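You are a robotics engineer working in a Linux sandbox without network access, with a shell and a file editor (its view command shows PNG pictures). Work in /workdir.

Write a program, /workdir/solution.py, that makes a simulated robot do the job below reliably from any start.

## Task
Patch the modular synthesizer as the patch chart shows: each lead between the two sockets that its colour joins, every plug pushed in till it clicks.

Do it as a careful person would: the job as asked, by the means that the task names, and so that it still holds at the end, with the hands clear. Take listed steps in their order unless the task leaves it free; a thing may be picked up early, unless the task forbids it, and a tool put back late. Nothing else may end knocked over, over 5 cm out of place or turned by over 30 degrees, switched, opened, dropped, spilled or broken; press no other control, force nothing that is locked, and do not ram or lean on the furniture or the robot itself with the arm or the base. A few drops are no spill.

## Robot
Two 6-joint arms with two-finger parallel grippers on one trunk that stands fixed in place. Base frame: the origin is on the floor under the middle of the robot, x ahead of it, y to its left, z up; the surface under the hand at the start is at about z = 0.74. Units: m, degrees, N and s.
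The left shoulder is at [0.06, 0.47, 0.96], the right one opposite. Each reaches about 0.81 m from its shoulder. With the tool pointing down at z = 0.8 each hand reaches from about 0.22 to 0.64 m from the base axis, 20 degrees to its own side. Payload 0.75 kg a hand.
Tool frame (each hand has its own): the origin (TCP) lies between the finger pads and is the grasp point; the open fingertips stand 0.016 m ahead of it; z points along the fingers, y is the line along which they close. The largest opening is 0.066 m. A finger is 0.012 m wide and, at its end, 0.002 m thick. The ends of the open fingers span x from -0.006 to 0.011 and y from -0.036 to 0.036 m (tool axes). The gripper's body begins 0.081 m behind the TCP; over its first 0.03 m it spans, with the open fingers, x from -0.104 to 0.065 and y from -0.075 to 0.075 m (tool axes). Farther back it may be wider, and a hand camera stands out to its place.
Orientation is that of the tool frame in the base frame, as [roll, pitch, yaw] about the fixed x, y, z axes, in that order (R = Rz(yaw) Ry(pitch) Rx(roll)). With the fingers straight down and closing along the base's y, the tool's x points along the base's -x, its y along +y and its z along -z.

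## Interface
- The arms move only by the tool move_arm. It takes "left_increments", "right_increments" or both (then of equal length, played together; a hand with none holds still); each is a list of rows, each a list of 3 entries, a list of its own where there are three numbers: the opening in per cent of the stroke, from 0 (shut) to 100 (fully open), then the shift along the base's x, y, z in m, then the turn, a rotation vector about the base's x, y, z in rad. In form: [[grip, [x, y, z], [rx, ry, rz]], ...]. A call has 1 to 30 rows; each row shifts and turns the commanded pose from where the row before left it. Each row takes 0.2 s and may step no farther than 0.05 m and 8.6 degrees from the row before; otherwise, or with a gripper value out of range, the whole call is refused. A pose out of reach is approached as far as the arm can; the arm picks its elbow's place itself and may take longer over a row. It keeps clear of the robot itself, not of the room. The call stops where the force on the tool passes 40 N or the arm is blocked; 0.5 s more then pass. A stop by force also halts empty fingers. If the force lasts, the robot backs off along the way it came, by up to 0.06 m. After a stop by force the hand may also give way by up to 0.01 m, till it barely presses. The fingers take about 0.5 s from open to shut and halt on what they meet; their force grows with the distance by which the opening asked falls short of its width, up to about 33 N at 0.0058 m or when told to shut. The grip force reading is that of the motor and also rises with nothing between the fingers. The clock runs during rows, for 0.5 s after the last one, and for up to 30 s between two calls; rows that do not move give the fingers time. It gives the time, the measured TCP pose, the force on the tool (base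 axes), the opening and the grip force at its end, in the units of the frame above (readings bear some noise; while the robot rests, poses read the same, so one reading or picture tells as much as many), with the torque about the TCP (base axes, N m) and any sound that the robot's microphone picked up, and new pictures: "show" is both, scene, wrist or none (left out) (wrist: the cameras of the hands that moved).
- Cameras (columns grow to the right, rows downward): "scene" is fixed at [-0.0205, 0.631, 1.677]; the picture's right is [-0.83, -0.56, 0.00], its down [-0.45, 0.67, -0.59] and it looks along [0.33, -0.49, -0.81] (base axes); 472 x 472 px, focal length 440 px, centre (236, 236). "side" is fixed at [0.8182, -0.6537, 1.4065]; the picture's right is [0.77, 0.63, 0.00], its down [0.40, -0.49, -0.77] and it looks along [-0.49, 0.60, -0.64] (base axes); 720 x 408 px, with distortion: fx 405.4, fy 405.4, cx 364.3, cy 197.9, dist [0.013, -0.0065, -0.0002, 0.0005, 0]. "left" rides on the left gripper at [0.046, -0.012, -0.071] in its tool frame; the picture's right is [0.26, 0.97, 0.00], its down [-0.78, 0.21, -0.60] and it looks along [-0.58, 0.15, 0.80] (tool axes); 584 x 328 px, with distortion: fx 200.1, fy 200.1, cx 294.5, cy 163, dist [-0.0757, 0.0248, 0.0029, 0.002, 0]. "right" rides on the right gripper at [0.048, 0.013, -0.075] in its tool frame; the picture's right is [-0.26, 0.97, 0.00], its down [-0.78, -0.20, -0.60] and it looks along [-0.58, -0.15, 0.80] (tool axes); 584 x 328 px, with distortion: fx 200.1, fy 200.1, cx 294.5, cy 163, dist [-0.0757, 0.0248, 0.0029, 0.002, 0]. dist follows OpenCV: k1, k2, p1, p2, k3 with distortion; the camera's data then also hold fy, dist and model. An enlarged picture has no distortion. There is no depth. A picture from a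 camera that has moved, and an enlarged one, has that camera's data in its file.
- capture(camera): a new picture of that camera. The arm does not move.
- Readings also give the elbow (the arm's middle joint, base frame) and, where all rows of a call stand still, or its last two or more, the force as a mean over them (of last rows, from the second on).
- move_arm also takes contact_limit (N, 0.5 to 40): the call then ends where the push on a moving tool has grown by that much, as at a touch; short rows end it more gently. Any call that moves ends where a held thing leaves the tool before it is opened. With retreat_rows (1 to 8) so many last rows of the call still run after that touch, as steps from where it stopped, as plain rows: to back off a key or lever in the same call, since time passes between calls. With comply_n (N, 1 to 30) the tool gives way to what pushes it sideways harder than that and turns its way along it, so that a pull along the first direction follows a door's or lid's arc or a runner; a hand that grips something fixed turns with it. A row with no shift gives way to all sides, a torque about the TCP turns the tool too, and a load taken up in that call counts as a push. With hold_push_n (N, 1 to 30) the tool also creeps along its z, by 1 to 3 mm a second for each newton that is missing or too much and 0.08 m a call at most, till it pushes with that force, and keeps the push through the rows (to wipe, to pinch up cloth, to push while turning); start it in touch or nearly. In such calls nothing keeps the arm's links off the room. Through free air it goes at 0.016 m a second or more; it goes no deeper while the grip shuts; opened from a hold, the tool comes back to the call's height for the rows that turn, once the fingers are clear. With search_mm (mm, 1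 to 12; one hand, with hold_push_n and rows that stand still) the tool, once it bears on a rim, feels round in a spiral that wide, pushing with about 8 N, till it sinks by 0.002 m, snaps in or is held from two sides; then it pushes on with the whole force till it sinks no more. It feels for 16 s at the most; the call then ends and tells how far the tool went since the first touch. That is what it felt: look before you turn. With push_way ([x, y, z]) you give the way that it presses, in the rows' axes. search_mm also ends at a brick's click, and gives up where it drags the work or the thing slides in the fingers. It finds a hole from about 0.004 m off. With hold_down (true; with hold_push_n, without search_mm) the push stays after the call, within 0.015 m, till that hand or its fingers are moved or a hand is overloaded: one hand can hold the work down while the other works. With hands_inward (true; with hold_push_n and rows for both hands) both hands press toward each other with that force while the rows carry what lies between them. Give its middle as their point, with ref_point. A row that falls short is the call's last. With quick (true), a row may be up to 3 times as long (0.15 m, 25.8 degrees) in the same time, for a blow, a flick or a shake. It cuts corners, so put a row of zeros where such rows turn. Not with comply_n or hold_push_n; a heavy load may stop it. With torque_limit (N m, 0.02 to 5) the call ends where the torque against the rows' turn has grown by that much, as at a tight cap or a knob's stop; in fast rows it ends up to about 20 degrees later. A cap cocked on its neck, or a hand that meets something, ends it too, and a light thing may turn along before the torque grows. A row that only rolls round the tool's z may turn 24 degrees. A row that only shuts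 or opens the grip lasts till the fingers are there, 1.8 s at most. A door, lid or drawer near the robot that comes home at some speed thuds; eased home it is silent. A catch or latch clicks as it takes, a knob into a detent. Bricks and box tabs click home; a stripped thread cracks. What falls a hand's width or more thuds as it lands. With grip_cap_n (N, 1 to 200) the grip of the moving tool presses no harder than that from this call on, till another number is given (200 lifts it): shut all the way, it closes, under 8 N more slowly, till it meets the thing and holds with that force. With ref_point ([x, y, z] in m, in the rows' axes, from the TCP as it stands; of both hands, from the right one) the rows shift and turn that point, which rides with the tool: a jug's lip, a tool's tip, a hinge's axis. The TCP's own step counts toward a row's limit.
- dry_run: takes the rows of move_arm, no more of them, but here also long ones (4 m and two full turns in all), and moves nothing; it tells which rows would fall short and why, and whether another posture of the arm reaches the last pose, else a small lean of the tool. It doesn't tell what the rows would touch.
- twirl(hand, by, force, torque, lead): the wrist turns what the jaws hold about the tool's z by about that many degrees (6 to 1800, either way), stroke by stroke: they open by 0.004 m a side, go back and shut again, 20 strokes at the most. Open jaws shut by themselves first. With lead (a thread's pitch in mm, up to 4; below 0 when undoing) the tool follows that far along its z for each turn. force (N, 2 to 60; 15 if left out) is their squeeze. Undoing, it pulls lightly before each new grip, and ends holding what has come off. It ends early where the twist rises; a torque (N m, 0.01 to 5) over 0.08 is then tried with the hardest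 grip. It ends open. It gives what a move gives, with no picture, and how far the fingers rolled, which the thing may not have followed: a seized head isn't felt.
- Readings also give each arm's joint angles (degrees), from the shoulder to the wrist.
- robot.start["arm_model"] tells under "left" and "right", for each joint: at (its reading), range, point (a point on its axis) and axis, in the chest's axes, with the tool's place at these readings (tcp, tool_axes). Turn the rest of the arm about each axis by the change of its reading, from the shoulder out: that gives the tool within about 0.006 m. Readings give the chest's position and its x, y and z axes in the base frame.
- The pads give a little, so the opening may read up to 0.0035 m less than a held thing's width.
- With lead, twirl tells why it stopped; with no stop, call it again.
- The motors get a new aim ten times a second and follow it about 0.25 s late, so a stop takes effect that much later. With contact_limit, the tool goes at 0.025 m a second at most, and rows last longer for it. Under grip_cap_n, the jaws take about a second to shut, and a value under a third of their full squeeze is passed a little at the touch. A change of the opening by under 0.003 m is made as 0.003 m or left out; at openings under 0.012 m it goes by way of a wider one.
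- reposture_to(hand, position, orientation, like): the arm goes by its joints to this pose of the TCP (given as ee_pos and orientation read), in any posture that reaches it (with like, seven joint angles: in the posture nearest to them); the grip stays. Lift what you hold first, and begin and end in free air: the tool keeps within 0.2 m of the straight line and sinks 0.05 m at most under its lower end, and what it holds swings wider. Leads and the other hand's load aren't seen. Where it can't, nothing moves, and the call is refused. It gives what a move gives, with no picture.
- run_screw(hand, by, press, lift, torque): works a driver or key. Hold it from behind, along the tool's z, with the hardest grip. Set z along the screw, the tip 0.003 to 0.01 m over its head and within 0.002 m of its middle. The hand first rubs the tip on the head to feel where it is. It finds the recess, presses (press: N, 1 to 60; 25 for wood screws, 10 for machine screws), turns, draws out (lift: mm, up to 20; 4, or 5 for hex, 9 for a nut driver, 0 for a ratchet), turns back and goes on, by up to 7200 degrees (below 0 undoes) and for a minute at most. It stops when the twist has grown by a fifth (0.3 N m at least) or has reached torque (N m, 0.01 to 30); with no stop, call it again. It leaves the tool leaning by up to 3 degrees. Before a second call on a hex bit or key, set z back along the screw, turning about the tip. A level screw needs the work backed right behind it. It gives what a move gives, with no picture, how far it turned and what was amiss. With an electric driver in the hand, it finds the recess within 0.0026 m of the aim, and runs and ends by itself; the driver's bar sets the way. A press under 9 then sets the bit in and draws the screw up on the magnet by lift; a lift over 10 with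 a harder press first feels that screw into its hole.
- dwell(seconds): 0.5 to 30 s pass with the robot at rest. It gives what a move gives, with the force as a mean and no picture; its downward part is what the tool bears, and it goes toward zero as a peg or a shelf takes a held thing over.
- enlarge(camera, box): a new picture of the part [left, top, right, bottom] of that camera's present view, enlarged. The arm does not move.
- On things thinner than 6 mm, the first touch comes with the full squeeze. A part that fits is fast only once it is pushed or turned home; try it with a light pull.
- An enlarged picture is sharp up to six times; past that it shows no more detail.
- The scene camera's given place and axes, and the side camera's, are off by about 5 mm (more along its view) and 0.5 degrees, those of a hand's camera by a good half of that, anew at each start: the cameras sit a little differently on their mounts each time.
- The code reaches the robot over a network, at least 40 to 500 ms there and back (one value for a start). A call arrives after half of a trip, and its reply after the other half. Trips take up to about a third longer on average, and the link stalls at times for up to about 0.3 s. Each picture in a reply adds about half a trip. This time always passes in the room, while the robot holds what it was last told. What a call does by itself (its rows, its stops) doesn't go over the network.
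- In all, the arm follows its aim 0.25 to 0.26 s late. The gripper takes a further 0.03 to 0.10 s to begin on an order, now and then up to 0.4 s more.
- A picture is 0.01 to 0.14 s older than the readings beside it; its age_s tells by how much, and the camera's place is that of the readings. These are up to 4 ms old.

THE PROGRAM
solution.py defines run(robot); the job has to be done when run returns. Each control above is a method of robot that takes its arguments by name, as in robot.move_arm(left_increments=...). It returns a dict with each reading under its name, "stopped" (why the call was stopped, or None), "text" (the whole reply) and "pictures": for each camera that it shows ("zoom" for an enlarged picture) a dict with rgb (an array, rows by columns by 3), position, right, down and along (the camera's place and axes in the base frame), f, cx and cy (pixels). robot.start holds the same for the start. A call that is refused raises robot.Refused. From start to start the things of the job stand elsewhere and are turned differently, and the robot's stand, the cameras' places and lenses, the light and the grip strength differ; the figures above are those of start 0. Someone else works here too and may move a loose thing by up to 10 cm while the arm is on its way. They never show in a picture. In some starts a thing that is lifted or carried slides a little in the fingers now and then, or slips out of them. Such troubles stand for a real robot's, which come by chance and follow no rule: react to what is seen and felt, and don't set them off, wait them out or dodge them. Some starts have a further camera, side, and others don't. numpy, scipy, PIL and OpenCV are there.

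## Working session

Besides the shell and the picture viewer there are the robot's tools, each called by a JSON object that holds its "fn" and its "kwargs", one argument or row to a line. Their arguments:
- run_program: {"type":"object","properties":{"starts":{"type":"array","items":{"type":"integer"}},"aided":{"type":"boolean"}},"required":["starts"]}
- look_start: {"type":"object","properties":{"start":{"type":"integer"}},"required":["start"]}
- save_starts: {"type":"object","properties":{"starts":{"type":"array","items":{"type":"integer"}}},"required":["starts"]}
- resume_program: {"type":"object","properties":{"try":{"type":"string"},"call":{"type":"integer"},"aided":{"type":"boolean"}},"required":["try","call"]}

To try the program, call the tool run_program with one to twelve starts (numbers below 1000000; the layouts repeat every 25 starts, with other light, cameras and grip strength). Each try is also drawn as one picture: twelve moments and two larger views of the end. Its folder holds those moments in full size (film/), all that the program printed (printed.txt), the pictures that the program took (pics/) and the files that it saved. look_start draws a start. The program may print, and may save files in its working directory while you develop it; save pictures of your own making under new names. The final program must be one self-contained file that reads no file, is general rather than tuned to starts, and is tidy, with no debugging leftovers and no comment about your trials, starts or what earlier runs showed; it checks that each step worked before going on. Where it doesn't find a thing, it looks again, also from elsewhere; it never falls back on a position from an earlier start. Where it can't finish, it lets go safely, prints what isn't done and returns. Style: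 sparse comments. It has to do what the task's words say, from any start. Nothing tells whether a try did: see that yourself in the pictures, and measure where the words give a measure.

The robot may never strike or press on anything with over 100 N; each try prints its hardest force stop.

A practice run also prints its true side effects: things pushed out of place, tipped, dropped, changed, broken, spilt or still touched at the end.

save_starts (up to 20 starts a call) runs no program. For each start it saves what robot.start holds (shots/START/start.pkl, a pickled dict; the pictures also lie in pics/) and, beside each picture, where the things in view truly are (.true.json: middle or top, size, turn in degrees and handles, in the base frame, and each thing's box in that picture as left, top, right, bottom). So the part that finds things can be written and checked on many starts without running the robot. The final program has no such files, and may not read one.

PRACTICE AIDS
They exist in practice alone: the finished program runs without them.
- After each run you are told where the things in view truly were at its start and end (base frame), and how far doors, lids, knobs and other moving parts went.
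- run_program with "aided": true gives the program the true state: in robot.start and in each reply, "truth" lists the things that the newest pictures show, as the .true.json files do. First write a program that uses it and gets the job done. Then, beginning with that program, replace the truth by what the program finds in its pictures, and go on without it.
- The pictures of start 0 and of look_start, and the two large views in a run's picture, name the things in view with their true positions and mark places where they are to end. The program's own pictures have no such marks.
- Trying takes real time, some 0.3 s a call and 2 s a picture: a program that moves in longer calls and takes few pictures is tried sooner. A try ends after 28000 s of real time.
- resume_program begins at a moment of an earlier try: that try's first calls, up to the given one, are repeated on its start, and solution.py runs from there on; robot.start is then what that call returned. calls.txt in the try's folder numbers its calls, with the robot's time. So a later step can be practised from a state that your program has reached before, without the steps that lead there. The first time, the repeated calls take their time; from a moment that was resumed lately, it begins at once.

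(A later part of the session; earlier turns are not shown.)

```bash
cd /workdir; cat src/h_job.py
```

```text
# ---------------------------------------------------------------- the job

# Rising pushes on a plug, with the fingers on its barrel and behind it.
BARREL_FORCES, SHOULDER_FORCES = (7, 12, 17, 20, 23, 25), (6, 14, 20, 25, 29, 32)
MOST_TROUBLES, MOST_TIME = 6, 2400


def shoulder_hold(angle):
    """The fingers shut on the boot, their tips against the back of the barrel."""
    return pose([0.0075, 0, 0.0163]) @ ry(angle) @ pose(0.0183 * Z)


def behind_hold(angle):
    return grasp(angle, BARREL_GRIP, 0.004)


def backed(tool, height):
    """A pose on the way between a socket and the free space over the cables."""
    return pose(0.45 * height * Z) @ tool @ pose(-0.6 * height * Z)


def depth(key):
    """Sockets that are far from the robot and from the panel's sides come first, so that no hand reaches over plugs."""
    return SOCKETS[key][0] - 0.8 * abs(SOCKETS[key][1])


class Job(Handler):
    def __init__(self, robot):
        super().__init__(robot)
        self.patch, self.mate_sought, self.tugged, self.troubles = {}, False, False, 0
        # The sockets whose plugs have not clicked, with the further pushes that they got, and how often each was drawn out.
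        self.unclicked, self.pinches = {}, {}

    def plan_insert(self, arm, key, holds=behind_hold):
        """Cost, tool's pose and grip angle for a plug that is home; holds gives the grip for an angle."""
        ring = place(self.seat(key)) - BARREL_END * Z
        others = np.array([place(self.seat(each)) + z * Z for each in self.seated if each != key for z in (0, 0.02, 0.04)] + [Z]) - ring

        def tools(x):
            return self.seat(key) @ rz(x[..., 0]) @ inv(holds(x[..., 1]))

        def cost(x):
            tool = tools(x)
            q, before = arm.solve(tool), arm.solve(backed(tool, 0.19))
            gap = self.clearance(self.body(arm, q, 0.024), without=key)
            sight = unit(place(tool @ arm.mount) + 0.044 * Z - ring)[..., None, :]
            blocked = over(0.018 - np.where(dot(others, sight) > 0, norm(np.cross(others, sight)), 1)).max(-1)
            spare = arm.strain(arm.solve(tools(x - [0, 5 * DEG])))
            return (arm.awkward(q) + arm.awkward(before) + 8 * spare + 300 * over(0.004 - gap) + 40 * blocked
                    + 8 * (x[..., 1] - 25 * DEG) ** 2 + 30 * over(abs(x[..., 1] - 30 * DEG) - 13 * DEG))

        best, value = minimise(cost, [0, 33 * DEG], [np.pi, 15 * DEG], rounds=8, size=100, first=500)
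        note('insert plan', arm.side, key, best / DEG, value, arm.solve(tools(best)) / DEG) #dev
        return value, tools(best), grip_angle(holds(best[1]))

    def stand_by(self, arm, key, tool):
        """Brings the second plug of a lead within its reach of the socket, out of the other hand's way."""
        other, socket = self.other(arm), boot(self.seat(key))
        bodies = [self.body(other, other.solve(backed(tool, height)), 0.03, other.hold) for height in (0, 0.1, 0.19)]
        self.travel(arm, self.plan_carry(arm, socket + [-0.04, 0.2 * arm.sign, 0.15], more=lambda plugs, body: (
            sum(100 * over(0.05 - apart(body, each)) for each in bodies)
            + 60 * over(norm(boot(plugs) - socket) - LEASH + 0.02))))

    def line_up(self, arm, key):
        """The tool's pose with its plug home in the socket, from a picture of both; also the ring's pose and the picture."""
        ring = self.panel @ pose(SOCKETS[key])
        view = self.inspect(arm, [place(ring)])
        if not from_behind(arm.hold):
            raise Failed('the plug has slipped in the fingers')
        seen, share = centre_ring(view, ring, arm.tool @ arm.hold)
        note('ring', place(inv(ring) @ seen) * 1000, share, 'tip', apply(inv(seen), ends(arm.tool @ arm.hold))[1] * 1000) #dev
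        ring = seen if share > 0.3 else ring
        return nearest_roll(ring @ pose(BARREL_END * Z) @ ry(np.pi), arm.hold, arm.tool), ring, view

    def press(self, arm, home, force, sway, advance=0.003):
        """Pushes straight down, or pulls, while rocking the plug, so that no side load jams it; gives the way left to home."""
        height = place(arm.tool - home)[2] - advance * np.sign(force)
        joints, farther = (arm.solve(pose((height - step * np.sign(force)) * Z) @ home) for step in (0, 0.004))
        friction = 0.8 * PLAY * np.sign(farther - joints) * [0, 1, 1, 0, 0, 0]
        turn, radius = np.arange(12) * np.pi / 4, sway * np.array([0.4, 0.8, 1, 1, 1, 1, 0.8, 0.6, 0.5, 0.4, 0.2, 0])
        commands = joints - arm.offset - sag(joints) + friction + arm.yielding(
            joints, vec(radius * np.cos(turn), radius * np.sin(turn), -force, 0, 0, 0))
        commands += np.outer(over(1 - np.arange(1, 13) / 3), arm.command - commands[-1])
        self.drive(arm, commands)
        note('press', force, (place(arm.tool) - place(home)) * 1000, arm.wrench[:3], self.clicks) #dev
        return place(arm.tool - home)[2]

    def lower(self, arm, home, aside, height):
        """Sets the tip of the pin to a height over its ring."""
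        self.glide(arm, pose(aside + (PIN_LENGTH + 0.006) * Z) @ home, 0.04)
        self.settle(arm, pose(aside + (PIN_LENGTH + 0.005) * Z) @ home, 0.0018)
        self.glide(arm, pose(aside + (PIN_LENGTH + height) * Z) @ home, 0.02)

    def within_room(self, arm, tools, shifts):
        """Joint angles for poses that are shifted aside as far as the knobs and the other plugs allow."""
        joints = arm.solve(pose(np.linspace(0, 1, 9)[:, None, None] * shifts) @ tools)
        free = self.clearance(self.body(arm, joints, hold=arm.hold), self.standing(self.other(arm))) > 0.002
        return joints[free[1:].cumprod(0).sum(0), np.arange(len(shifts))]

    def circle(self, arm, goal, turns, radius):
        """Goes to a pose in circles, so that cables slip off the barrel's shoulder and are not dragged down to the ring."""
        turn = np.arange(1, 12 * turns + 4) / 12
        tools = arm.tool @ nudge(np.minimum(turn / max(turns - 1, 0.25), 1)[:, None] * between(arm.tool, goal))
        radii = radius * np.minimum(3 * np.minimum(turn, turn[-1] - turn), 1)
        path = self.within_room(arm, tools, radii[:, None] * vec(np.cos(2 * np.pi * turn), np.sin(2 * np.pi * turn), 0))
        self.follow(arm, path, 0.055)

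    def sweep(self, arm, home, across, offset, stroke):
        """Shoves a cable off the ring with the pin, lest the barrel pinch it."""
        note('sweep', across, offset * 1000, stroke * 1000) #dev
        end = arm.forward(self.within_room(arm, pose((PIN_LENGTH + 0.006) * Z) @ home, stroke * across[None])[0])
        self.lower(arm, home, (offset - 0.0075) * across, 0.001)
        self.glide(arm, pose(-0.005 * Z) @ end, 0.02)

    def enter(self, arm, key, home):
        """Sets the pin into the socket; gives the tool's pose with the plug home."""
        error, strokes, turns = np.zeros(3), [0.03, 0.02], 5
        for _ in range(7):
            self.circle(arm, pose((PIN_LENGTH + 0.014) * Z) @ home, turns, 0.012)
            if self.pinches.get(key) and turns > 3:
                self.circle(arm, pose((PIN_LENGTH + 0.009) * Z) @ home, 2, 0.014 + 0.01 * self.pinches[key])
            home, ring, view = self.line_up(arm, key)
            above = pose((PIN_LENGTH + 0.014) * Z - error) @ home
            if norm(ends(arm.tool @ arm.hold) - ends(above @ arm.hold)).max() > 0.007:
                self.glide(arm, above, 0.04)
                home, ring, view = self.line_up(arm, key)
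            home = pose(-error) @ home
            cable = cable_on(view, ring, arm.tool @ arm.hold)
            if cable and strokes:
                self.sweep(arm, home, *cable, strokes.pop())
            else:
                self.lower(arm, home, 0, -0.003)
                left = place(arm.tool - home)[2]
                note('down', (place(arm.tool) - place(home)) * 1000, arm.wrench[:3]) #dev
                for _ in range(3):
                    before, left = left, self.press(arm, home, 2.5, 2, 0.004)
                    if left < PIN_LENGTH - 0.006:
                        return home
                    if before - left < 0.001:
                        break
                error = self.stalled(arm, key)
            self.glide(arm, pose(0.05 * Z) @ arm.tool)
            home, turns = self.line_up(arm, key)[0], 3
        raise Failed('the pin did not find its socket')

    def stalled(self, arm, key):
        """The error in the place of a tip that rests on the ring, which tells its distance better than a picture does."""
        self.relax(arm)
        _, ring, view = self.line_up(arm, key)
        sight = ends(arm.tool @ arm.hold)[1] + PIN_RADIUS * Z - place(view.pose)
        error = sight * ((place(ring) + PIN_RADIUS * Z - place(view.pose))[2] / sight[2] - 1)
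        note('stalled', error * 1000) #dev
        return error * (norm(error) < 0.004)

    def withdraw(self, arm):
        self.let_go(arm)
        self.glide(arm, backed(arm.tool, 0.14))

    def draw_out(self, arm, home):
        force, left = 5, place(arm.tool - home)[2]
        for _ in range(16):
            before, left = left, self.press(arm, home, -force, 4)
            if left > PIN_LENGTH + 0.002:
                return self.glide(arm, backed(arm.tool, 0.1))
            force = min(force + 5, 28) if left - before < 0.003 else max(force - 8, 5)
        self.relax(arm)
        self.withdraw(arm)
        raise Failed('the plug is stuck')

    def push_home(self, arm, key, home, forces):
        clicks, left = self.clicks, np.inf
        try:
            for force in forces + 3 * forces[-1:]:
                before, left = left, self.press(arm, home, force, 4)
                if self.clicks > clicks or left < -0.005 or force == forces[-1] and before - left < 0.0007:
                    break
            low = place(arm.tool)[2] #dev
            self.relax(arm)
            note('rebound', (place(arm.tool)[2] - low) * 1000, force) #dev
        finally:
            if self.clicks > clicks:
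                del self.unclicked[key]
            self.withdraw(arm)
        snap(self, place(self.panel) + [-0.05, 0, 0.05], 0.3) #dev

    def approach(self, arm, tool):
        """Goes to the free space over a socket; false if the synthesizer turns out to have moved."""
        above = arm.solve(backed(tool, 0.145))
        if self.panel_moved(arm, self.view(arm, self.travel(arm, above, show='wrist'))):
            return False
        if abs(above - arm.joints).max() > 0.1:
            self.travel(arm, above)
        return True

    def insert(self, arm, key):
        tool = self.plan_insert(arm, key, lambda _: arm.hold)[1]
        if self.other(arm).hold is None:
            self.park(self.other(arm))
        else:
            self.stand_by(self.other(arm), key, tool)
        if not self.approach(arm, tool):
            return
        self.inspect(arm)
        if from_behind(arm.hold):
            checkpoint(self) #dev
            home = self.enter(arm, key, nearest_roll(self.seat(key), arm.hold, tool))
            self.seated[key], self.unclicked[key] = self.colour, 0
            self.push_home(arm, key, home, BARREL_FORCES)

    def standing_plug(self, arm, key):
        """The picture's score for a plug in a socket, how far it stands out, and whether the ring looks bare."""
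        view, seat = self.zoom(arm, ends(self.seat(key)), 0.025), self.seat(key)
        plug, score = fit_plug(view, self.seated[key], near(seat @ pose(-0.008 * Z)), [0.002, 0.002, 0.03, 0.05, 0.05], True)
        bare = (norm(find_rings(view, self.panel @ pose(SOCKETS[key]), (0.02, 0.02))) < 0.003).any()
        note('stands', key, place(inv(seat) @ plug) * 1000, score, bare) #dev
        return score, place(plug - seat)[2], bare

    def unseat(self, key):
        self.hints[self.seated.pop(key)].append(place(self.seat(key)))
        self.unclicked.pop(key, None)

    def mend(self, key):
        """Pushes on the back of a plug that has not clicked; if that was in vain before, draws it out to begin anew."""
        holds = behind_hold if self.unclicked[key] else shoulder_hold
        plans = [(self.plan_insert(arm, key, holds), arm) for arm in self.arms if arm.hold is None]
        (_, home, _), arm = min(plans, key=lambda plan: plan[0][0])
        if self.other(arm).hold is None:
            self.park(self.other(arm))
        arm.grip = 0.03
        if not self.approach(arm, home):
            return
        self.glide(arm, backed(home, 0.055))
        score, height, bare = self.standing_plug(arm, key)
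        height = np.clip(height, 0, PIN_LENGTH) if score > 0.9 else 0.004
        if score > 0.9 or not bare:
            on_plug = pose((height + 0.003 * (holds is shoulder_hold)) * Z) @ home
            self.glide(arm, on_plug, 0.04)
            self.settle(arm, on_plug, 0.0015)
            self.set_grip(arm, 0)
            note('on plug', arm.opening * 1000) #dev
        if not 0.004 < arm.opening < 0.02:
            self.unseat(key)
            raise Failed('the plug does not stand in its socket')
        if holds is shoulder_hold:
            self.unclicked[key] += 1
            return self.push_home(arm, key, home, SHOULDER_FORCES)
        hold = inv(arm.tool) @ pose(height * Z) @ self.seat(key)
        self.draw_out(arm, pose(-height * Z) @ arm.tool)
        self.unseat(key)
        arm.hold, self.pinches[key] = squared(hold), self.pinches.get(key, 0) + 1
        raise Failed('the plug did not click')

    def choose(self, keys, handy):
        """The plan, arm and socket to go on with; handy is the arm that can get the plug soonest."""
        plans = [(self.plan_insert(arm, key), arm, key) for key in keys for arm in self.arms]
        return min(plans, key=lambda plan: plan[0][0] + (plan[1] is not handy) - 5 * depth(plan[2]))

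    def fetch(self, arms, keys, views):
        """Picks up a loose plug: by its pin for the other arm, by its barrel if it has to come back to this one."""
        plugs, view = self.find(arms, views)
        hook = self.hooked(plugs) if self.other_end() is None and not self.tugged else None
        choices = [(self.plan_pick(arm, plug, BY_BOOT if hook else BY_PIN + BY_BARREL, self.clutter(view, plug))[0]
                    + norm(place(plug) - arm.shoulder), arm, plug) for arm in arms for plug in (hook[:1] if hook else plugs)]
        _, arm, plug = min(choices, key=lambda choice: choice[0])
        if self.other(arm).hold is None:
            self.park(self.other(arm))
        if hook:
            self.tugged = True
            self.pick(arm, plug, BY_BOOT)
            self.unhook(arm, hook[1], view)
            return self.panel_moved(arm, self.look(arm, place(self.panel), 0.26))
        passed_on = self.choose(keys, self.other(arm))[1] is not arm
        self.pick(arm, plug, BY_PIN + BY_BARREL if passed_on != (self.troubles % 3 == 2) else BY_BARREL + BY_PIN)
        self.inspect(arm)
        if self.other_end(arm) is None:
            self.mate_sought = False
            self.hoist(arm)
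            self.lay_out(arm, view)
        else:
            self.travel(arm, self.plan_carry(arm, np.r_[boot(arm.tool @ arm.hold)[:2], self.table + 0.22]), 0.1)
            self.inspect(arm)

    def step(self, keys):
        """Takes the lead in work one move nearer to its open sockets."""
        holders = sorted((arm for arm in self.arms if arm.hold is not None), key=lambda arm: not from_behind(arm.hold))
        if not holders:
            return self.fetch(self.arms, keys, 14)
        holder, other = holders[0], self.other(holders[0])
        if from_behind(holder.hold):
            values = {key: self.plan_insert(holder, key, lambda _: holder.hold)[0] for key in keys}
            key = min(keys, key=lambda key: values[key] - 5 * depth(key))
            if values[key] < 4:
                # The second plug is picked up before the first goes in and drags it out of reach.
                handy = any(other.sign * (hint - place(self.panel))[1] > 0 for hint in self.hints[self.colour])
                if len(keys) > 1 and other.hold is None and handy and not self.mate_sought:
                    self.mate_sought = True
                    return self.fetch([other], [each for each in keys if each != key], 6)
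                return self.insert(holder, key)
        (_, _, angle), arm, _ = self.choose(keys, other if by_pin(holder.hold) else holder)
        if other.hold is not None:
            self.put_down(other)
        elif arm is other and by_pin(holder.hold):
            self.hand_over(holder, behind_hold(angle))
        elif arm is holder and not by_pin(holder.hold):
            self.hand_over(holder, grasp(-80 * DEG, PIN_GRIP + 0.001, 0.008))
        else:
            self.put_down(holder)

    def recover(self, start_over):
        """Gets the hands out of contact, and empties those whose grip is in doubt."""
        self.call('dwell', seconds=0.5)
        for arm in self.arms:
            if arm.hold is not None and arm.opening < 0.0015:
                arm.hold = None
                self.hints[self.colour].append(place(arm.tool))
            if arm.hold is None and arm.grip < 0.01:
                self.set_grip(arm, 0.026)
            with suppress(Unreachable):
                if self.clearance(self.standing(arm)) < 0.02:
                    self.glide(arm, pose(0.04 * Z) @ arm.tool)
            with suppress(Unreachable):
                if min(self.clearance(self.standing(arm)) - 0.02, self.headroom(self.standing(arm))) < 0:
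                    self.glide(arm, backed(arm.tool, 0.09), 0.05)
        for arm in self.arms:
            if arm.hold is not None and (start_over or arm.unsure):
                self.put_down(arm)

    def patch_lead(self, colour):
        self.colour, self.mate_sought, self.tugged, self.troubles, pending = colour, False, False, 0, False
        for _ in range(24):
            if self.time > MOST_TIME:
                raise GiveUp('it takes too long')
            keys = [key for key in self.patch[colour] if key not in self.seated]
            loose = [key for key in self.patch[colour] if key in self.unclicked]
            try:
                if pending:
                    self.recover(self.troubles % 3 == 0)
                    pending = False
                if self.troubles >= MOST_TROUBLES or not keys + loose:
                    break
                checkpoint(self) #dev
                self.mend(loose[0]) if loose else self.step(keys)
            except Failed as trouble:
                print('%s lead: %s' % (colour, trouble))
                note('TROUBLE', trouble) #dev
                snap(self, place(self.panel), 0.5) #dev
                self.troubles, self.tugged, pending = self.troubles + 1, False, True
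                if self.troubles > MOST_TROUBLES + 1:
                    break
        self.empty_hands()

    def empty_hands(self):
        for arm in self.arms:
            if arm.hold is not None:
                try:
                    self.put_down(arm)
                except Failed:
                    arm.hold = None
                    self.set_grip(arm, 0.026)

    def review(self):
        """Looks whether each plug still stands home in its socket."""
        sightings = {key: [(0, 0, False)] for key in self.seated}
        for arm in self.arms:
            self.park(self.other(arm))
            arm.grip, point = STROKE, apply(self.panel, [[-0.02, 0.05 * arm.sign, 0.02]])[0]
            for swing, tilt in ((0, 40), (-25, 25)):
                azimuth = np.arctan2(*(point - arm.shoulder)[1::-1]) + swing * DEG * arm.sign
                self.look(arm, point, 0.25, azimuth=azimuth, tilt=tilt * DEG)
                for key, seen in sightings.items():
                    if SOCKETS[key][1] * arm.sign > -0.01 and (max(seen)[0] < 1.2 or max(seen)[1] > 0.0035):
                        seen.append(self.standing_plug(arm, key))
        for key, seen in sightings.items():
            if max(seen)[0] < 0.9 and any(bare for _, _, bare in seen):
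                self.unseat(key)
            elif max(seen)[0] > 1.1 and max(seen)[1] > 0.005:
                self.unclicked.setdefault(key, 0)

    def missing(self):
        return [colour for colour, keys in self.patch.items() if any(key not in self.seated or key in self.unclicked for key in keys)]

    def work(self):
        for _ in range(3):
            try:
                self.calibrate()
                self.patch = self.read_chart()
                break
            except Failed as trouble:
                print('Looking again: %s.' % trouble)
                note('TROUBLE', trouble) #dev
        for _ in range(3):
            for colour in sorted(self.missing(), key=lambda colour: sorted(-depth(key) for key in self.patch[colour])):
                self.patch_lead(colour)
            self.review()
            if not self.missing():
                break

    def finish(self):
        self.empty_hands()
        for arm in self.arms:
            self.park(arm)


def run(robot):
    job = Job(robot)
    for stage in (job.work, job.finish):
        try:
            stage()
        except (Failed, GiveUp) as trouble:
            print('Stopped: %s.' % trouble)
    missing = job.missing() if job.patch else list(COLOURS)
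    print('Not patched: %s.' % ', '.join(missing) if missing else 'All leads are patched.')
```

```bash
cd /workdir; cat src/c_panel.py src/d_plug.py
```

```text
# ---------------------------------------------------------------- the panel

SOCKETS = {(column, row): np.array([0.023 - 0.046 * row, 0.132 - 0.066 * column, 0])
           for column in range(5) for row in range(3) if (column, row) not in ((0, 2), (3, 2))}
RINGS = np.array(list(SOCKETS.values()))
KNOBS = np.array([[0.064, 0.132 - 0.066 * column, 0] for column in range(5)])
CASE_LOW, CASE_HIGH = np.array([-0.11, -0.178, -0.07]), np.array([0.11, 0.178, 0.001])
FEET = np.array([[x, y, -0.061] for x in (-0.085, 0.085) for y in (-0.155, 0.155)])
PANEL_HEIGHT, RING_RADIUS = 0.061, 0.0086


def ring_map(image, step):
    """How much each place of a rectified picture looks like a socket's white ring."""
    reach = int(0.0125 / step)
    radius = np.hypot(*np.mgrid[-reach:reach + 1, -reach:reach + 1]) * step
    ring = np.clip((0.0083 - radius) / step + 0.5, 0, 1) * np.clip((radius - 0.0035) / step + 0.5, 0, 1)
    disc = (radius < 0.0118).astype(np.float32)
    ring = blur(ring, 0.0008 / step)
    ring = (ring - (ring * disc).sum() / disc.sum()) * disc
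    white = image.min(2).astype(np.float32)
    spread = cv2.filter2D(white * white, -1, disc) - cv2.filter2D(white, -1, disc) ** 2 / disc.sum()
    return cv2.filter2D(white, -1, ring / np.sqrt((ring * ring).sum())) / np.sqrt(over(spread) + 64 * disc.sum())


def find_rings(view, plane, half, step=0.001, least=0.6):
    image, grid = view.rectify(plane, half, step)
    score = ring_map(image, step)
    peaks = (score == ndimage.maximum_filter(score, int(0.009 / step))) & (score > least)
    found = []
    for i, j in np.argwhere(peaks[1:-1, 1:-1]) + 1:
        fine = [(a - c) / min(a - 2 * b + c, -1e-6) / 2 for a, b, c in (score[i - 1:i + 2, j], score[i, j - 1:j + 2])]
        found.append(grid[i, j] + step * np.r_[fine, 0])
    return np.reshape(found, (-1, 3))


def centre_ring(view, ring, plug):
    """Moves a ring's pose onto its outline in the picture; also gives the share of the outline that was seen."""
    white, radius = blur(view.rgb.min(2), 0.7), RING_RADIUS
    turn = np.linspace(0, 2 * np.pi, 60, endpoint=False)
    way = vec(np.cos(turn), np.sin(turn), 0)
    for reach in (0.004, 0.002, 0.001):
        across = np.linspace(-reach, reach, 33)
        points = apply(ring, way[:, None] * (radius + across)[:, None])
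        values = sample(white, view.project(points))
        fall = over(-np.gradient(values, axis=1))
        share = over(fall - 0.4 * fall.max(1, keepdims=True)) * (abs(across - across[fall.argmax(1), None]) < 0.0008) + 1e-9
        edge = share @ across / share.sum(1)
        weight = np.clip((values[:, :16].max(1) - values[:, 17:].min(1)) / 60, 0, 1) * ~hidden(view, points[:, 16], plug)
        fit = least_squares(lambda x: np.r_[weight * (x[2] + way[:, :2] @ x[:2] - edge), radius + x[2] - RING_RADIUS] / 0.0002,
                            np.zeros(3), loss='cauchy', x_scale=0.001)
        ring, radius = ring @ pose(np.r_[fit.x[:2], 0]), radius + fit.x[2]
    return ring, (weight * (abs(fit.fun[:-1]) < 1)).mean() * (abs(radius - RING_RADIUS) < 0.0006)


def match_rings(view, panel):
    """Tells which ring is which socket, however far off the guess of the panel is."""
    found = find_rings(view, panel, (0.26, 0.34))
    if len(found) < 3:
        return None
    seen, model = found[:, :2] @ [1, 1j], RINGS[:, :2] @ [1, 1j]
    i, j = np.nonzero(np.triu(abs(seen[:, None] - seen) < 0.17, 1))
    k, m = np.nonzero(abs(abs(model[:, None] - model) - 0.09) < 0.05)
    gain = ((seen[i] - seen[j])[:, None] / (model[k] - model[m])).ravel()
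    shift = np.repeat(seen[i], len(k)) - gain * np.tile(model[k], len(i))
    sane = (abs(np.log(abs(gain))) < 0.22) & (abs(np.angle(gain)) < 1)
    if not sane.any():
        return None
    gain, shift = gain[sane, None], shift[sane, None]
    gaps = abs((gain * model + shift)[..., None] - seen)

    def redness(y):
        spots = gain * (np.linspace(-0.085, 0.045, 9) + 1j * y) + shift
        return np.median(chroma(sample(view.rgb, view.project(apply(panel, vec(spots.real, spots.imag, 0))))).real, 1)

    brown = np.clip(np.maximum(redness(0.02), redness(-0.02)) - np.maximum(redness(0.066), redness(-0.066)), -0.5, 0.5)
    best = (np.exp(-(gaps.min(2) / 0.008) ** 2).sum(1) + 4 * brown - 8 * abs(shift[:, 0])).argmax()
    good = gaps[best].min(1) < 0.012
    return RINGS[good], view.project(apply(panel, found[gaps[best].argmin(1)[good]]))


def sight_panel(view, panel, least=6):
    """The camera's pose in the panel's frame with a weight for its errors, or None."""
    match = match_rings(view, panel)
    if match is None:
        return None
    rings, pixels = match
    camera = inv(panel) @ view.pose
    for tolerance in (0.007, 0.003, 0.0012, None):
        if len(rings) < (4 if tolerance else least):
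            return None
        fit = least_squares(lambda x: np.r_[np.nan_to_num(view.project(rings, camera @ nudge(x)) - pixels).ravel() / 0.2,
                                            x * 3], np.zeros(6), loss='soft_l1', x_scale=0.01)
        camera = camera @ nudge(fit.x)
        if tolerance:
            panel = view.pose @ inv(camera)
            found = find_rings(view, panel, (0.08, 0.17))
            if not len(found):
                return None
            gaps = norm(RINGS[:, None] - found)
            good = gaps.min(1) < tolerance
            rings, pixels = RINGS[good], view.project(apply(panel, found[gaps.argmin(1)[good]]))
    doubt = np.linalg.inv(fit.jac.T @ fit.jac) + np.diag(np.repeat([0.0005, 0.12 * DEG], 3) ** 2)
    return camera, np.linalg.inv(np.linalg.cholesky(doubt))


def finger_edges(view, opening):
    """The fingers' outline as a list of (start, end, ray through a measured point), in the tool's frame."""
    grey, mount = view.rgb.astype(np.float32).mean(2), view.pose
    lines = [(side * (a + opening / 2 * Y), side * (b + opening / 2 * Y)) for side in np.array([[1, 1, 1], [1, -1, 1]])
             for a, b in zip(FINGER_OUTLINE, FINGER_OUTLINE[1:])]
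    ends = np.repeat(lines, 10, 0)
    points = ends[:, 0] + np.tile(np.linspace(0.15, 0.85, 10), len(lines))[:, None] * (ends[:, 1] - ends[:, 0])
    way = unit(view.project(ends[:, 1]) - view.project(ends[:, 0]))
    outward = way[:, ::-1] * [1, -1] * np.sign(ends[:, 0, 1:2])
    across = np.linspace(-3.5, 3.5, 29)

    def profiles(pixels):
        return sample(grey, pixels[..., None, :] + across[:, None] * outward[:, None])

    def cost(shifts):
        values = profiles(view.project(points - shifts[:, None]))
        return -np.clip(values[..., 16:22].mean(-1) - values[..., 7:13].mean(-1), -40, 70).mean(1)

    shift, contrast = minimise(cost, np.zeros(3), np.full(3, 0.009), rounds=8)
    pixels = view.project(points - shift)
    values = profiles(pixels)
    slope = np.gradient(ndimage.gaussian_filter1d(values, 2, 1), axis=1)
    weight = over(slope - 0.4 * slope.max(1, keepdims=True)) + 1e-9
    rays = view.rays(pixels + outward * (weight @ across / weight.sum(1))[:, None]) @ mount[:3, :3]
    good = values[:, -4] - values[:, 3] > 40
    return (ends[good], rays[good]) if contrast < -25 else None


class Calibration:
    """Joint offsets, camera mounts and the panel's pose, fitted to all sightings together."""

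    def __init__(self, arms, panel):
        self.arms, self.sightings, self.edges = arms, [], []
        self.values = self.guess = np.r_[np.zeros(24), place(panel), np.arctan2(panel[1, 0], panel[0, 0])]

    def unpack(self, values):
        parts = {arm.side: (part[:6], arm.given_mount @ nudge(part[6:]))
                 for arm, part in zip(self.arms, values[:24].reshape(2, 12))}
        return parts, pose(values[24:27]) @ rz(values[27])

    def misfit(self, values):
        parts, panel = self.unpack(values)
        out = [values[:24] / np.tile(np.repeat([3 * DEG, 3 * DEG, 0.003, 0.35 * DEG], 3), 2),
               (values - self.guess)[24:] / [0.1, 0.1, 0.015, 1]]
        for arm, reading, camera, weight in self.sightings:
            offset, mount = parts[arm.side]
            out.append(weight @ between(panel @ camera, arm.forward(reading + offset) @ mount))
        for arm, ends, rays in self.edges:
            mount = parts[arm.side][1]
            normals = unit(np.cross(ends[:, 0] - place(mount), ends[:, 1] - place(mount)))
            out.append(dot(normals, rays @ mount[:3, :3].T) / 0.003)
        return np.concatenate(out)

    def solve(self):
        fit = least_squares(self.misfit, self.values, loss='soft_l1', f_scale=2, x_scale=0.01, ftol=1e-6)
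        self.values = fit.x
        parts, panel = self.unpack(fit.x)
        for arm in self.arms:
            arm.offset, arm.mount = parts[arm.side]
        return panel


# ---------------------------------------------------------------- the chart
# Its pose has the origin in the middle of the lower edge, x up the sheet and z out of it.

CHART_LEAN, CHART_HALF_WIDTH, CHART_HEIGHT = 60 * DEG, 0.21, 0.297
CHART_DOTS = np.vstack([RINGS, KNOBS]) * 1.165 + [0.134, 0, 0]
# Each dot, then four places on the bare paper around it.
CHART_SPOTS = (CHART_DOTS[:, None] + 0.017 * vec([0, 0.75, 0.75, -0.3, -0.3], [0, 0.75, -0.75, 1, -1], 0)).reshape(-1, 3)
INKS = {'red': (0.84, 0.25, 0.24), 'yellow': (0.97, 0.87, 0.3), 'blue': (0.27, 0.42, 0.88), 'green': (0.36, 0.72, 0.38),
        'orange': (0.97, 0.57, 0.25), None: (0.42, 0.4, 0.37)}


def find_chart(view, table):
    scale = view.f[0] / norm([0.8, 0, table + 0.1] - place(view.pose))
    white = np.log(blur(view.rgb.min(2), 0.004 * scale) + 20)

    def chart(x):
        return pose(vec(x[..., 0], x[..., 1], table)) @ rz(x[..., 2]) @ ry(-CHART_LEAN - x[..., 3])

    def cost(x, most):
        values = sample(white, view.project(apply(chart(x), CHART_SPOTS))).reshape(len(x), -1, 5)
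        paper = np.sort(values[..., 1:], -1)[..., 1]
        return -(np.clip(paper - values[..., 0], -0.3, most) * (paper > np.log(90))).mean(1)

    best, contrast = minimise(lambda x: cost(x, 0.5), [0.72, 0, 0, 0], [0.24, 0.33, 0.6, 0.01], first=40000, size=900)
    note('chart contrast', contrast) #dev
    return chart(minimise(lambda x: cost(x, 3), best, [0.01, 0.01, 0.05, 0.01])[0]) if contrast < -0.27 else None


def read_chart(view, chart):
    """The colour of each socket that shows one clearly."""
    scale = view.f[0] / norm(place(chart) - place(view.pose))
    colours = sample(blur(view.rgb, 0.0018 * scale), view.project(apply(chart, CHART_SPOTS))).reshape(-1, 5, 3)[:len(RINGS)]
    paper = np.median(colours[:, 1:], 1)
    gaps = norm((colours[:, 0] / (paper + 1))[:, None] - list(INKS.values()))
    names = [list(INKS)[i] for i in gaps.argmin(1)]
    return {key: name for key, name, gap, white in zip(SOCKETS, names, gaps.min(1), paper.min(1))
            if name and gap < 0.3 and white > 80}


# ---------------------------------------------------------------- plugs
# A plug's pose has its origin in the middle of the barrel and z toward the tip of the pin.

BARREL_RADIUS, BARREL_END, PIN_RADIUS, TIP, BOOT_END = 0.00725, 0.018, 0.003175, 0.048, -0.0285
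PIN_LENGTH = TIP - BARREL_END
# A lead's length between its plugs, how far apart they may be held, and its thickness.
CORD, LEASH, CABLE_WIDTH = 0.45, 0.34, 0.0035
HANGING = CORD + TIP - BOOT_END
PLUG_BALLS = np.array([[0, 0, z, BARREL_RADIUS if z < BARREL_END else PIN_RADIUS]
                       for z in (-0.022, -0.011, 0, 0.011, 0.024, 0.034, 0.045)])
RUN_WEIGHTS = np.array([1, 1, 0.5, 0.4, 0.7, 0.7, 0.5, 0.5, 0.6])
WOOD = 0.42 + 0.67j
# Each colour's chroma, where it begins on the way there from the table's, and its least brightness unless fingers shade it.
COLOURS = {'red': (2.05 + 0.4j, 0.55, 35), 'orange': (1.55 + 1.4j, 0.5, 80), 'yellow': (0.55 + 1.95j, 0.45, 85),
           'green': (-1 + 1.1j, 0.42, 25), 'blue': (-0.75 - 0.95j, 0.68, 25)}


def boot(plug):
    return place(plug) + BOOT_END * axis(plug)


def ends(plug):
    return apply(plug, np.outer([BOOT_END, TIP], Z))


def hidden(view, points, plug, margin=0.0012):
    """Which points lie behind the plug, as the camera sees them."""
    along = np.arange(-0.027, TIP - 0.002, 0.002)
    rod = apply(plug, np.outer(along, Z)) - place(view.pose)
    gaps = norm(np.cross(unit(points - place(view.pose))[..., None, :], rod))
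    return (gaps < np.where(along < BARREL_END - 0.001, BARREL_RADIUS, PIN_RADIUS) + margin).any(-1)


def colour_cast(rgb):
    rgb = blur(rgb, 1)
    off = chroma(rgb[rgb.max(2) > 130]) - WOOD
    off = off[abs(off) < 0.4]
    return complex(np.median(off.real), np.median(off.imag)) if len(off) > 2000 else 0


def colour_map(view, colour, shaded=False):
    middle, begin, least = COLOURS[colour]
    rgb = blur(view.rgb, 0.7)
    way = (chroma(rgb) - view.cast - WOOD) / (middle - WOOD)
    aside = abs(way.imag) * abs(middle - WOOD) / (0.42 + 2.5 / (rgb.min(2) + 4))
    return (np.clip(0.5 + (way.real - begin) / 0.22, 0, 1) * np.clip(2.5 - 2 * aside, 0, 1)
            * np.clip(2 * rgb.max(2) / (12 if shaded else least) - 1.5, 0, 1)).astype(np.float32)


def coloured(view):
    return np.max([colour_map(view, colour) for colour in COLOURS], 0)


def outline(plugs, view, count, girth=1.0, pin_girth=None):
    """Pixels along the barrel's outline in four runs, then, with pin_girth, five runs for pin and boot; and their normals."""
    middle, along = place(plugs)[..., None, :], axis(plugs)[..., None, :]
    sight = place(view.pose) - middle
    height = dot(sight, along)
    toward = sight - height[..., None] * along
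    distance, toward, share = norm(toward), unit(toward), (np.arange(count) + 0.5) / count
    side = np.cross(along, toward)

    def run(z, radius, angle):
        z, radius, angle = (part[..., None] for part in np.broadcast_arrays(z, radius, angle, share)[:3])
        return middle + z * along + radius * (np.cos(angle) * toward + np.sin(angle) * side)

    def graze(radius):
        return np.arccos(np.minimum(radius / distance, 1))

    def flanks(back, front, thin, thick):
        return [run(back + t * (front - back), thin + t * (thick - thin), sign * graze(thick))
                for t, sign in ((share, 1), (1 - share, -1))]

    def rim(z, radius, seen, t):
        return run(z, radius, np.where(seen, graze(radius) + t * 2 * (np.pi - graze(radius)), graze(radius) * (1 - 2 * t)))

    radius = 0.0071 * girth
    runs = flanks(-0.017, 0.0175, radius, radius) + [rim(BARREL_END, radius, height > BARREL_END, share),
                                                     rim(-0.0181, 0.93 * radius, height < -BARREL_END, 1 - share)]
    if pin_girth:
        radius, ball = 0.0031 * pin_girth, middle + (TIP - PIN_RADIUS) * along
        ahead = unit(np.cross(side, unit(place(view.pose) - ball)))
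        turn = (share[:, None] - 0.5) * 2.4
        runs += flanks(0.026, 0.044, radius, radius) + flanks(-0.027, -0.021, 0.003, 0.0039)
        runs += [ball - 0.003 * (np.cos(turn) * ahead + np.sin(turn) * side)]
    pixels = view.project(np.stack(runs, -3))
    return pixels, unit(np.gradient(pixels, axis=-2))[..., ::-1] * [-1, 1]


def near(base, pivot=0.0):
    """Poses near base, from three shifts and two turns about a point on the plug's axis."""
    return lambda x: base @ pose(x[..., :3] + pivot * Z) @ rx(x[..., 3]) @ ry(x[..., 4]) @ pose(-pivot * Z)


def slipped(base, pivot):
    """Poses of a plug between the fingers; values of 3 stand for a large slip, values of 1 for the usual play."""
    return lambda x: near(base, pivot)(np.sinh(x[..., :5]) * [0.0009, 0.00018, 0.0016, 0.005, 0.09])


class PlugPicture:
    """Judges how well poses of a plug of one colour agree with a picture."""

    def __init__(self, view, colour, about, shaded):
        self.view, self.shaded = view, shaded
        self.radius = view.f[0] * BARREL_RADIUS / max((inv(view.pose) @ np.r_[about, 1])[2], 0.03)
        self.colour = colour_map(view, colour, shaded)
        self.soft = blur(self.colour, max(0.2 * self.radius, 0.5))
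        self.light = blur(view.rgb.max(2), max(0.08 * self.radius, 0.5))
        self.smooth = 16 * np.sqrt(blur(view.rgb, 0.8) + 6)

    def agreement(self, plugs):
        pixels, normals = outline(plugs, self.view, 6)
        reach = max(0.3 * self.radius, 1.2) * normals
        contrast = (sample(self.soft, pixels - reach) - sample(self.soft, pixels + reach)).mean(-1) @ [0.3, 0.3, 0.2, 0.2]
        spots = self.view.project(apply(plugs, np.outer([-0.011, 0, 0.011, -0.032, -0.036, 0.032, 0.036, -0.025, 0.025], Z)))
        colour, light = sample(self.colour, spots), np.log(sample(self.light, spots) + 20)
        tail = colour[..., 3:5].mean(-1) - colour[..., 5:7].mean(-1) + np.clip(light[..., 8] - light[..., 7], -1, 1)
        return contrast + 0.2 * colour[..., :3].mean(-1) + 0.1 * tail

    def crispness(self, plugs):
        """The share of the outline that lies on edges, of whatever colour."""
        pixels, normals = outline(plugs, self.view, 5, 1, 1)
        step = max(0.14 * self.radius, 1.2)
        samples = [sample(self.smooth, pixels + k * step * normals) for k in (-2.5, -1, 1, 2.5)]
        inner, edge, outer = norm(np.diff(samples, axis=0))
        return (over(edge - np.maximum(inner, outer) / 2) / (edge + 12)).mean(-1) @ RUN_WEIGHTS / RUN_WEIGHTS.sum()

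    def score(self, plugs):
        if not self.shaded:
            return self.agreement(plugs)
        # Seen end on, any bright patch would fit.
        end_on = over(abs(dot(unit(place(plugs) - place(self.view.pose)), axis(plugs))) - 0.9)
        return self.agreement(plugs) + 2 * (self.crispness(plugs) - 0.25) - 5 * end_on

    def contour(self, plug, girths=(0, 0)):
        return map(np.nan_to_num, outline(plug, self.view, 12, 1 + girths[0], 1 + girths[1]))

    def edges(self, plug, girths, width):
        """The edges nearest to the outline, with their normals and weights."""
        pixels, normals = self.contour(plug, girths)
        across = np.linspace(-1, 1, 41) * max(width * self.radius, 2.5)
        line = pixels[..., None, :] + across[:, None] * normals[..., None, :]
        slope = norm(np.gradient(sample(self.smooth, line), across, axis=2))
        peak = (slope * np.exp(-1.5 * (across / across[-1]) ** 2)).argmax(2)[..., None]
        top = np.take_along_axis(slope, peak, 2)
        share = over(slope - 0.5 * top) * (abs(across - across[peak]) < 2.5) + 1e-9
        colour = sample(self.colour, line)
        weight = np.clip(top[..., 0] / 5 - 0.4, 0, 1) * ((line > 2) & (line < self.view.size - 3)).all((2, 3))
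        weight[:4] *= np.clip(2 * (colour[:4, :, :8].mean(2) - colour[:4, :, -4:].mean(2)), 0.4 * self.shaded, 1)
        weight[4:] *= 1 - colour[4:].max(2)
        return pixels + normals * (share @ across / share.sum(2))[..., None], normals, weight * RUN_WEIGHTS[:, None]


def fit_plug(view, colour, model, spread, shaded=False):
    """The best of the model's poses for five values within about spread, and a score that is 1 or more if sure."""
    picture, spread = PlugPicture(view, colour, place(model(np.zeros(5))), shaded), np.array(spread, float)
    values = minimise(lambda x: 0.1 * ((x / spread) ** 2).sum(-1) - picture.score(model(x)), np.zeros(5), spread, rounds=16)[0]
    # The barrel is faceted, so its width as seen is an unknown as well.
    values, doubt = np.r_[values, 0, 0], np.r_[spread / 2, 0.03, 0.03]
    for width in (0.5, 0.35, 0.2, 0.15)[shaded:]:
        found, normals, weight = picture.edges(model(values), values[5:], width)

        def misfit(x):
            gaps = dot(next(picture.contour(model(x), x[5:])) - found, normals) / (0.3 + 0.06 * width * picture.radius)
            return np.r_[x / doubt, (0.5 * weight * np.sign(gaps) * np.sqrt(np.log1p(gaps ** 2))).ravel()]

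        values = least_squares(misfit, values, x_scale=np.minimum(doubt, 0.05), max_nfev=12).x
    return model(values), float(picture.score(model(values)))


def cable_on(view, ring, plug):
    """The way across a cable that lies on a ring, and its distance from the ring's middle; None if there is none."""
    step = 0.0005
    steps = vec(*np.mgrid[-0.016:0.016:step, -0.016:0.016:step], 0).reshape(-1, 3)
    steps = steps[(norm(steps) < 0.016) & ~hidden(view, place(ring) + steps, plug, 0.0018)]
    pixels, band = view.project(place(ring) + steps), abs(norm(steps) - 0.0062) < 0.0016
    for colour in COLOURS:
        cable = sample(colour_map(view, colour), pixels) > 0.5
        if (cable & band).sum() > 15:
            across, along = np.c_[np.linalg.eigh(np.cov(steps[cable, :2].T))[1].T, np.zeros(2)]
            counts = np.bincount((steps[cable] @ along / 0.002 + 8).astype(int))
            slant = abs(unit(np.cross(along, place(ring) - place(view.pose))) @ across)
            width, offset = np.median(counts[counts > 2]) * step ** 2 / 0.002 * slant, steps[cable].mean(0) @ across
            note('cable', colour, width * 1000, offset * 1000) #dev
            # One that arches high over the ring is nearer to the camera and looks thicker.
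            if width < 1.12 * CABLE_WIDTH and abs(offset) < 0.008:
                return (across, offset) if offset > 0 else (-across, -offset)
    return None


def barrels(view, colour, height):
    """Rays to the patches of a colour that are too thick to be cable, the thickest first."""
    thick = ndimage.distance_transform_edt(cv2.morphologyEx(
        (colour_map(view, colour) > 0.35).astype(np.uint8), cv2.MORPH_CLOSE, np.ones((3, 3))))
    thick = blur(thick, 1.5)
    peaks = np.argwhere((thick == ndimage.maximum_filter(thick, 7)) & (thick > 1.2))
    if not len(peaks):
        return []
    rays = view.rays(peaks[:, ::-1])
    reach = (height - place(view.pose)[2]) / np.minimum(rays[:, 2], -0.05)
    ratio = thick[tuple(peaks.T)] * reach * (rays @ axis(view.pose)) / view.f[0] / BARREL_RADIUS
    return [rays[i] for i in np.argsort(-ratio) if 0.5 < ratio[i] < 2.5]
```

```bash
cd /workdir; echo ------; cat dev/x14.py; echo ------; cat dev/x16.py; echo -----; cat dev/build.py; ls dev runs | head -120
```

```text
------
def experiment(robot):
    real_run(robot); print('time',robot.time); note('DONE')
    p=robot.capture(camera='side' if 'side' in _CAMS else 'scene')
------
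def experiment(robot):
    start=int(os.getcwd().split('start')[-1]); lay=start%25; var=start//25
    J=Job(robot); J.calibrate(); J.patch=J.read_chart()
    J.colour={4:'orange',6:'blue',7:'red'}[lay]; J.slant=[0,0.1,0.2][var%3]; note('SLANT',J.slant)
    def spy(self):
        out={}
        for cam in ('scene','side'):
            if cam in _CAMS and len(out)<3:
                for t in robot.capture(camera=cam)['truth']:
                    p=np.round(np.array(t.get('centre',[0,0,0]))*1000).astype(int).tolist()
                    if 'amplifier' in t['name'] or t['name']=='modular synthesizer' or J.colour+' synthesizer plug' in t['name'] and p[2]<900: out[t['name'][:9]]=p
        return list(out.values())
    Job.spy=spy
    for k in range(2):
        try:
            J.tugged=False; J.fetch(J.arms,J.patch[J.colour],14); note('END',J.spy(),place(J.panel)*1000); snap(J,place(J.panel),0.5); break
        except Failed as e:
            note('TROUBLE',e); snap(J,place(J.panel),0.4)
            if 'missed' not in str(e): break
            J.recover(False)
-----
import sys,glob
parts=sorted(glob.glob('/workdir/src/[a-z]_*.py'))
s=''.join(open(f).read() for f in parts)
if len(sys.argv)>1:
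    s=s.replace('def run(robot):','def real_run(robot):')+open('/workdir/dev/harness.py').read()+'\n'+open(sys.argv[1]).read()
else:
    s='\n'.join(l for l in s.split('\n') if not l.rstrip().endswith('#dev'))
open('/workdir/solution.py','w').write(s); compile(s,'solution.py','exec'); print(len(s.split('\n')),'lines')
dev:
an1.py
an2.py
an3.py
an4.py
an5.py
barrel_px.pkl
barrel_px2.pkl
bg_px.pkl
both.py
build.py
c1.py
c2.py
c3.py
c4.py
c5.py
c6.py
c7.py
c8.py
cal_004_start11.pkl
cal_004_start2.pkl
cam.py
close.pkl
closelib.py
core0.py
draw.py
e1.py
e10.py
e2.py
e3.py
e4.py
e5.py
e6.py
e7.py
e8.py
e9.py
ed1.py
edit.py
ev.py
f1.py
fake.py
g.sh
gd.py
h6.py
h7.py
h8.py
h9.py
hand.pkl
handlib.py
harness.py
kin.py
lay.py
layouts.pkl
lib.py
line.pkl
linelib.py
lv.py
lw.py
lw2.py
map25.py
mkhand.py
mkhand2.py
montage.py
multi.py
n.sh
p1.py
panel.py
pics.py
pv.py
q1.py
q2.py
resume.py
s1.py
sn.py
t1.py
t2.py
t3.py
t4.py
t5.py
t6.py
t7.py
t8.py
tc.py
th.pkl
th.py
th2.py
tl.pkl
tl.py
tr.py
truths.py
tt.py
u1.py
u2.py
white.pkl
x10.py
x11.py
x12.py
x13.py
x14.py
x15.py
x15b.py
x16.py
x2.py
x3.py
x4.py
x5.py
x6.py
x7.py
x8.py
x9.py

runs:
003_start1
004_start11
004_start2
005_start11
006_start0
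006_start11
006_start4
006_start7
```

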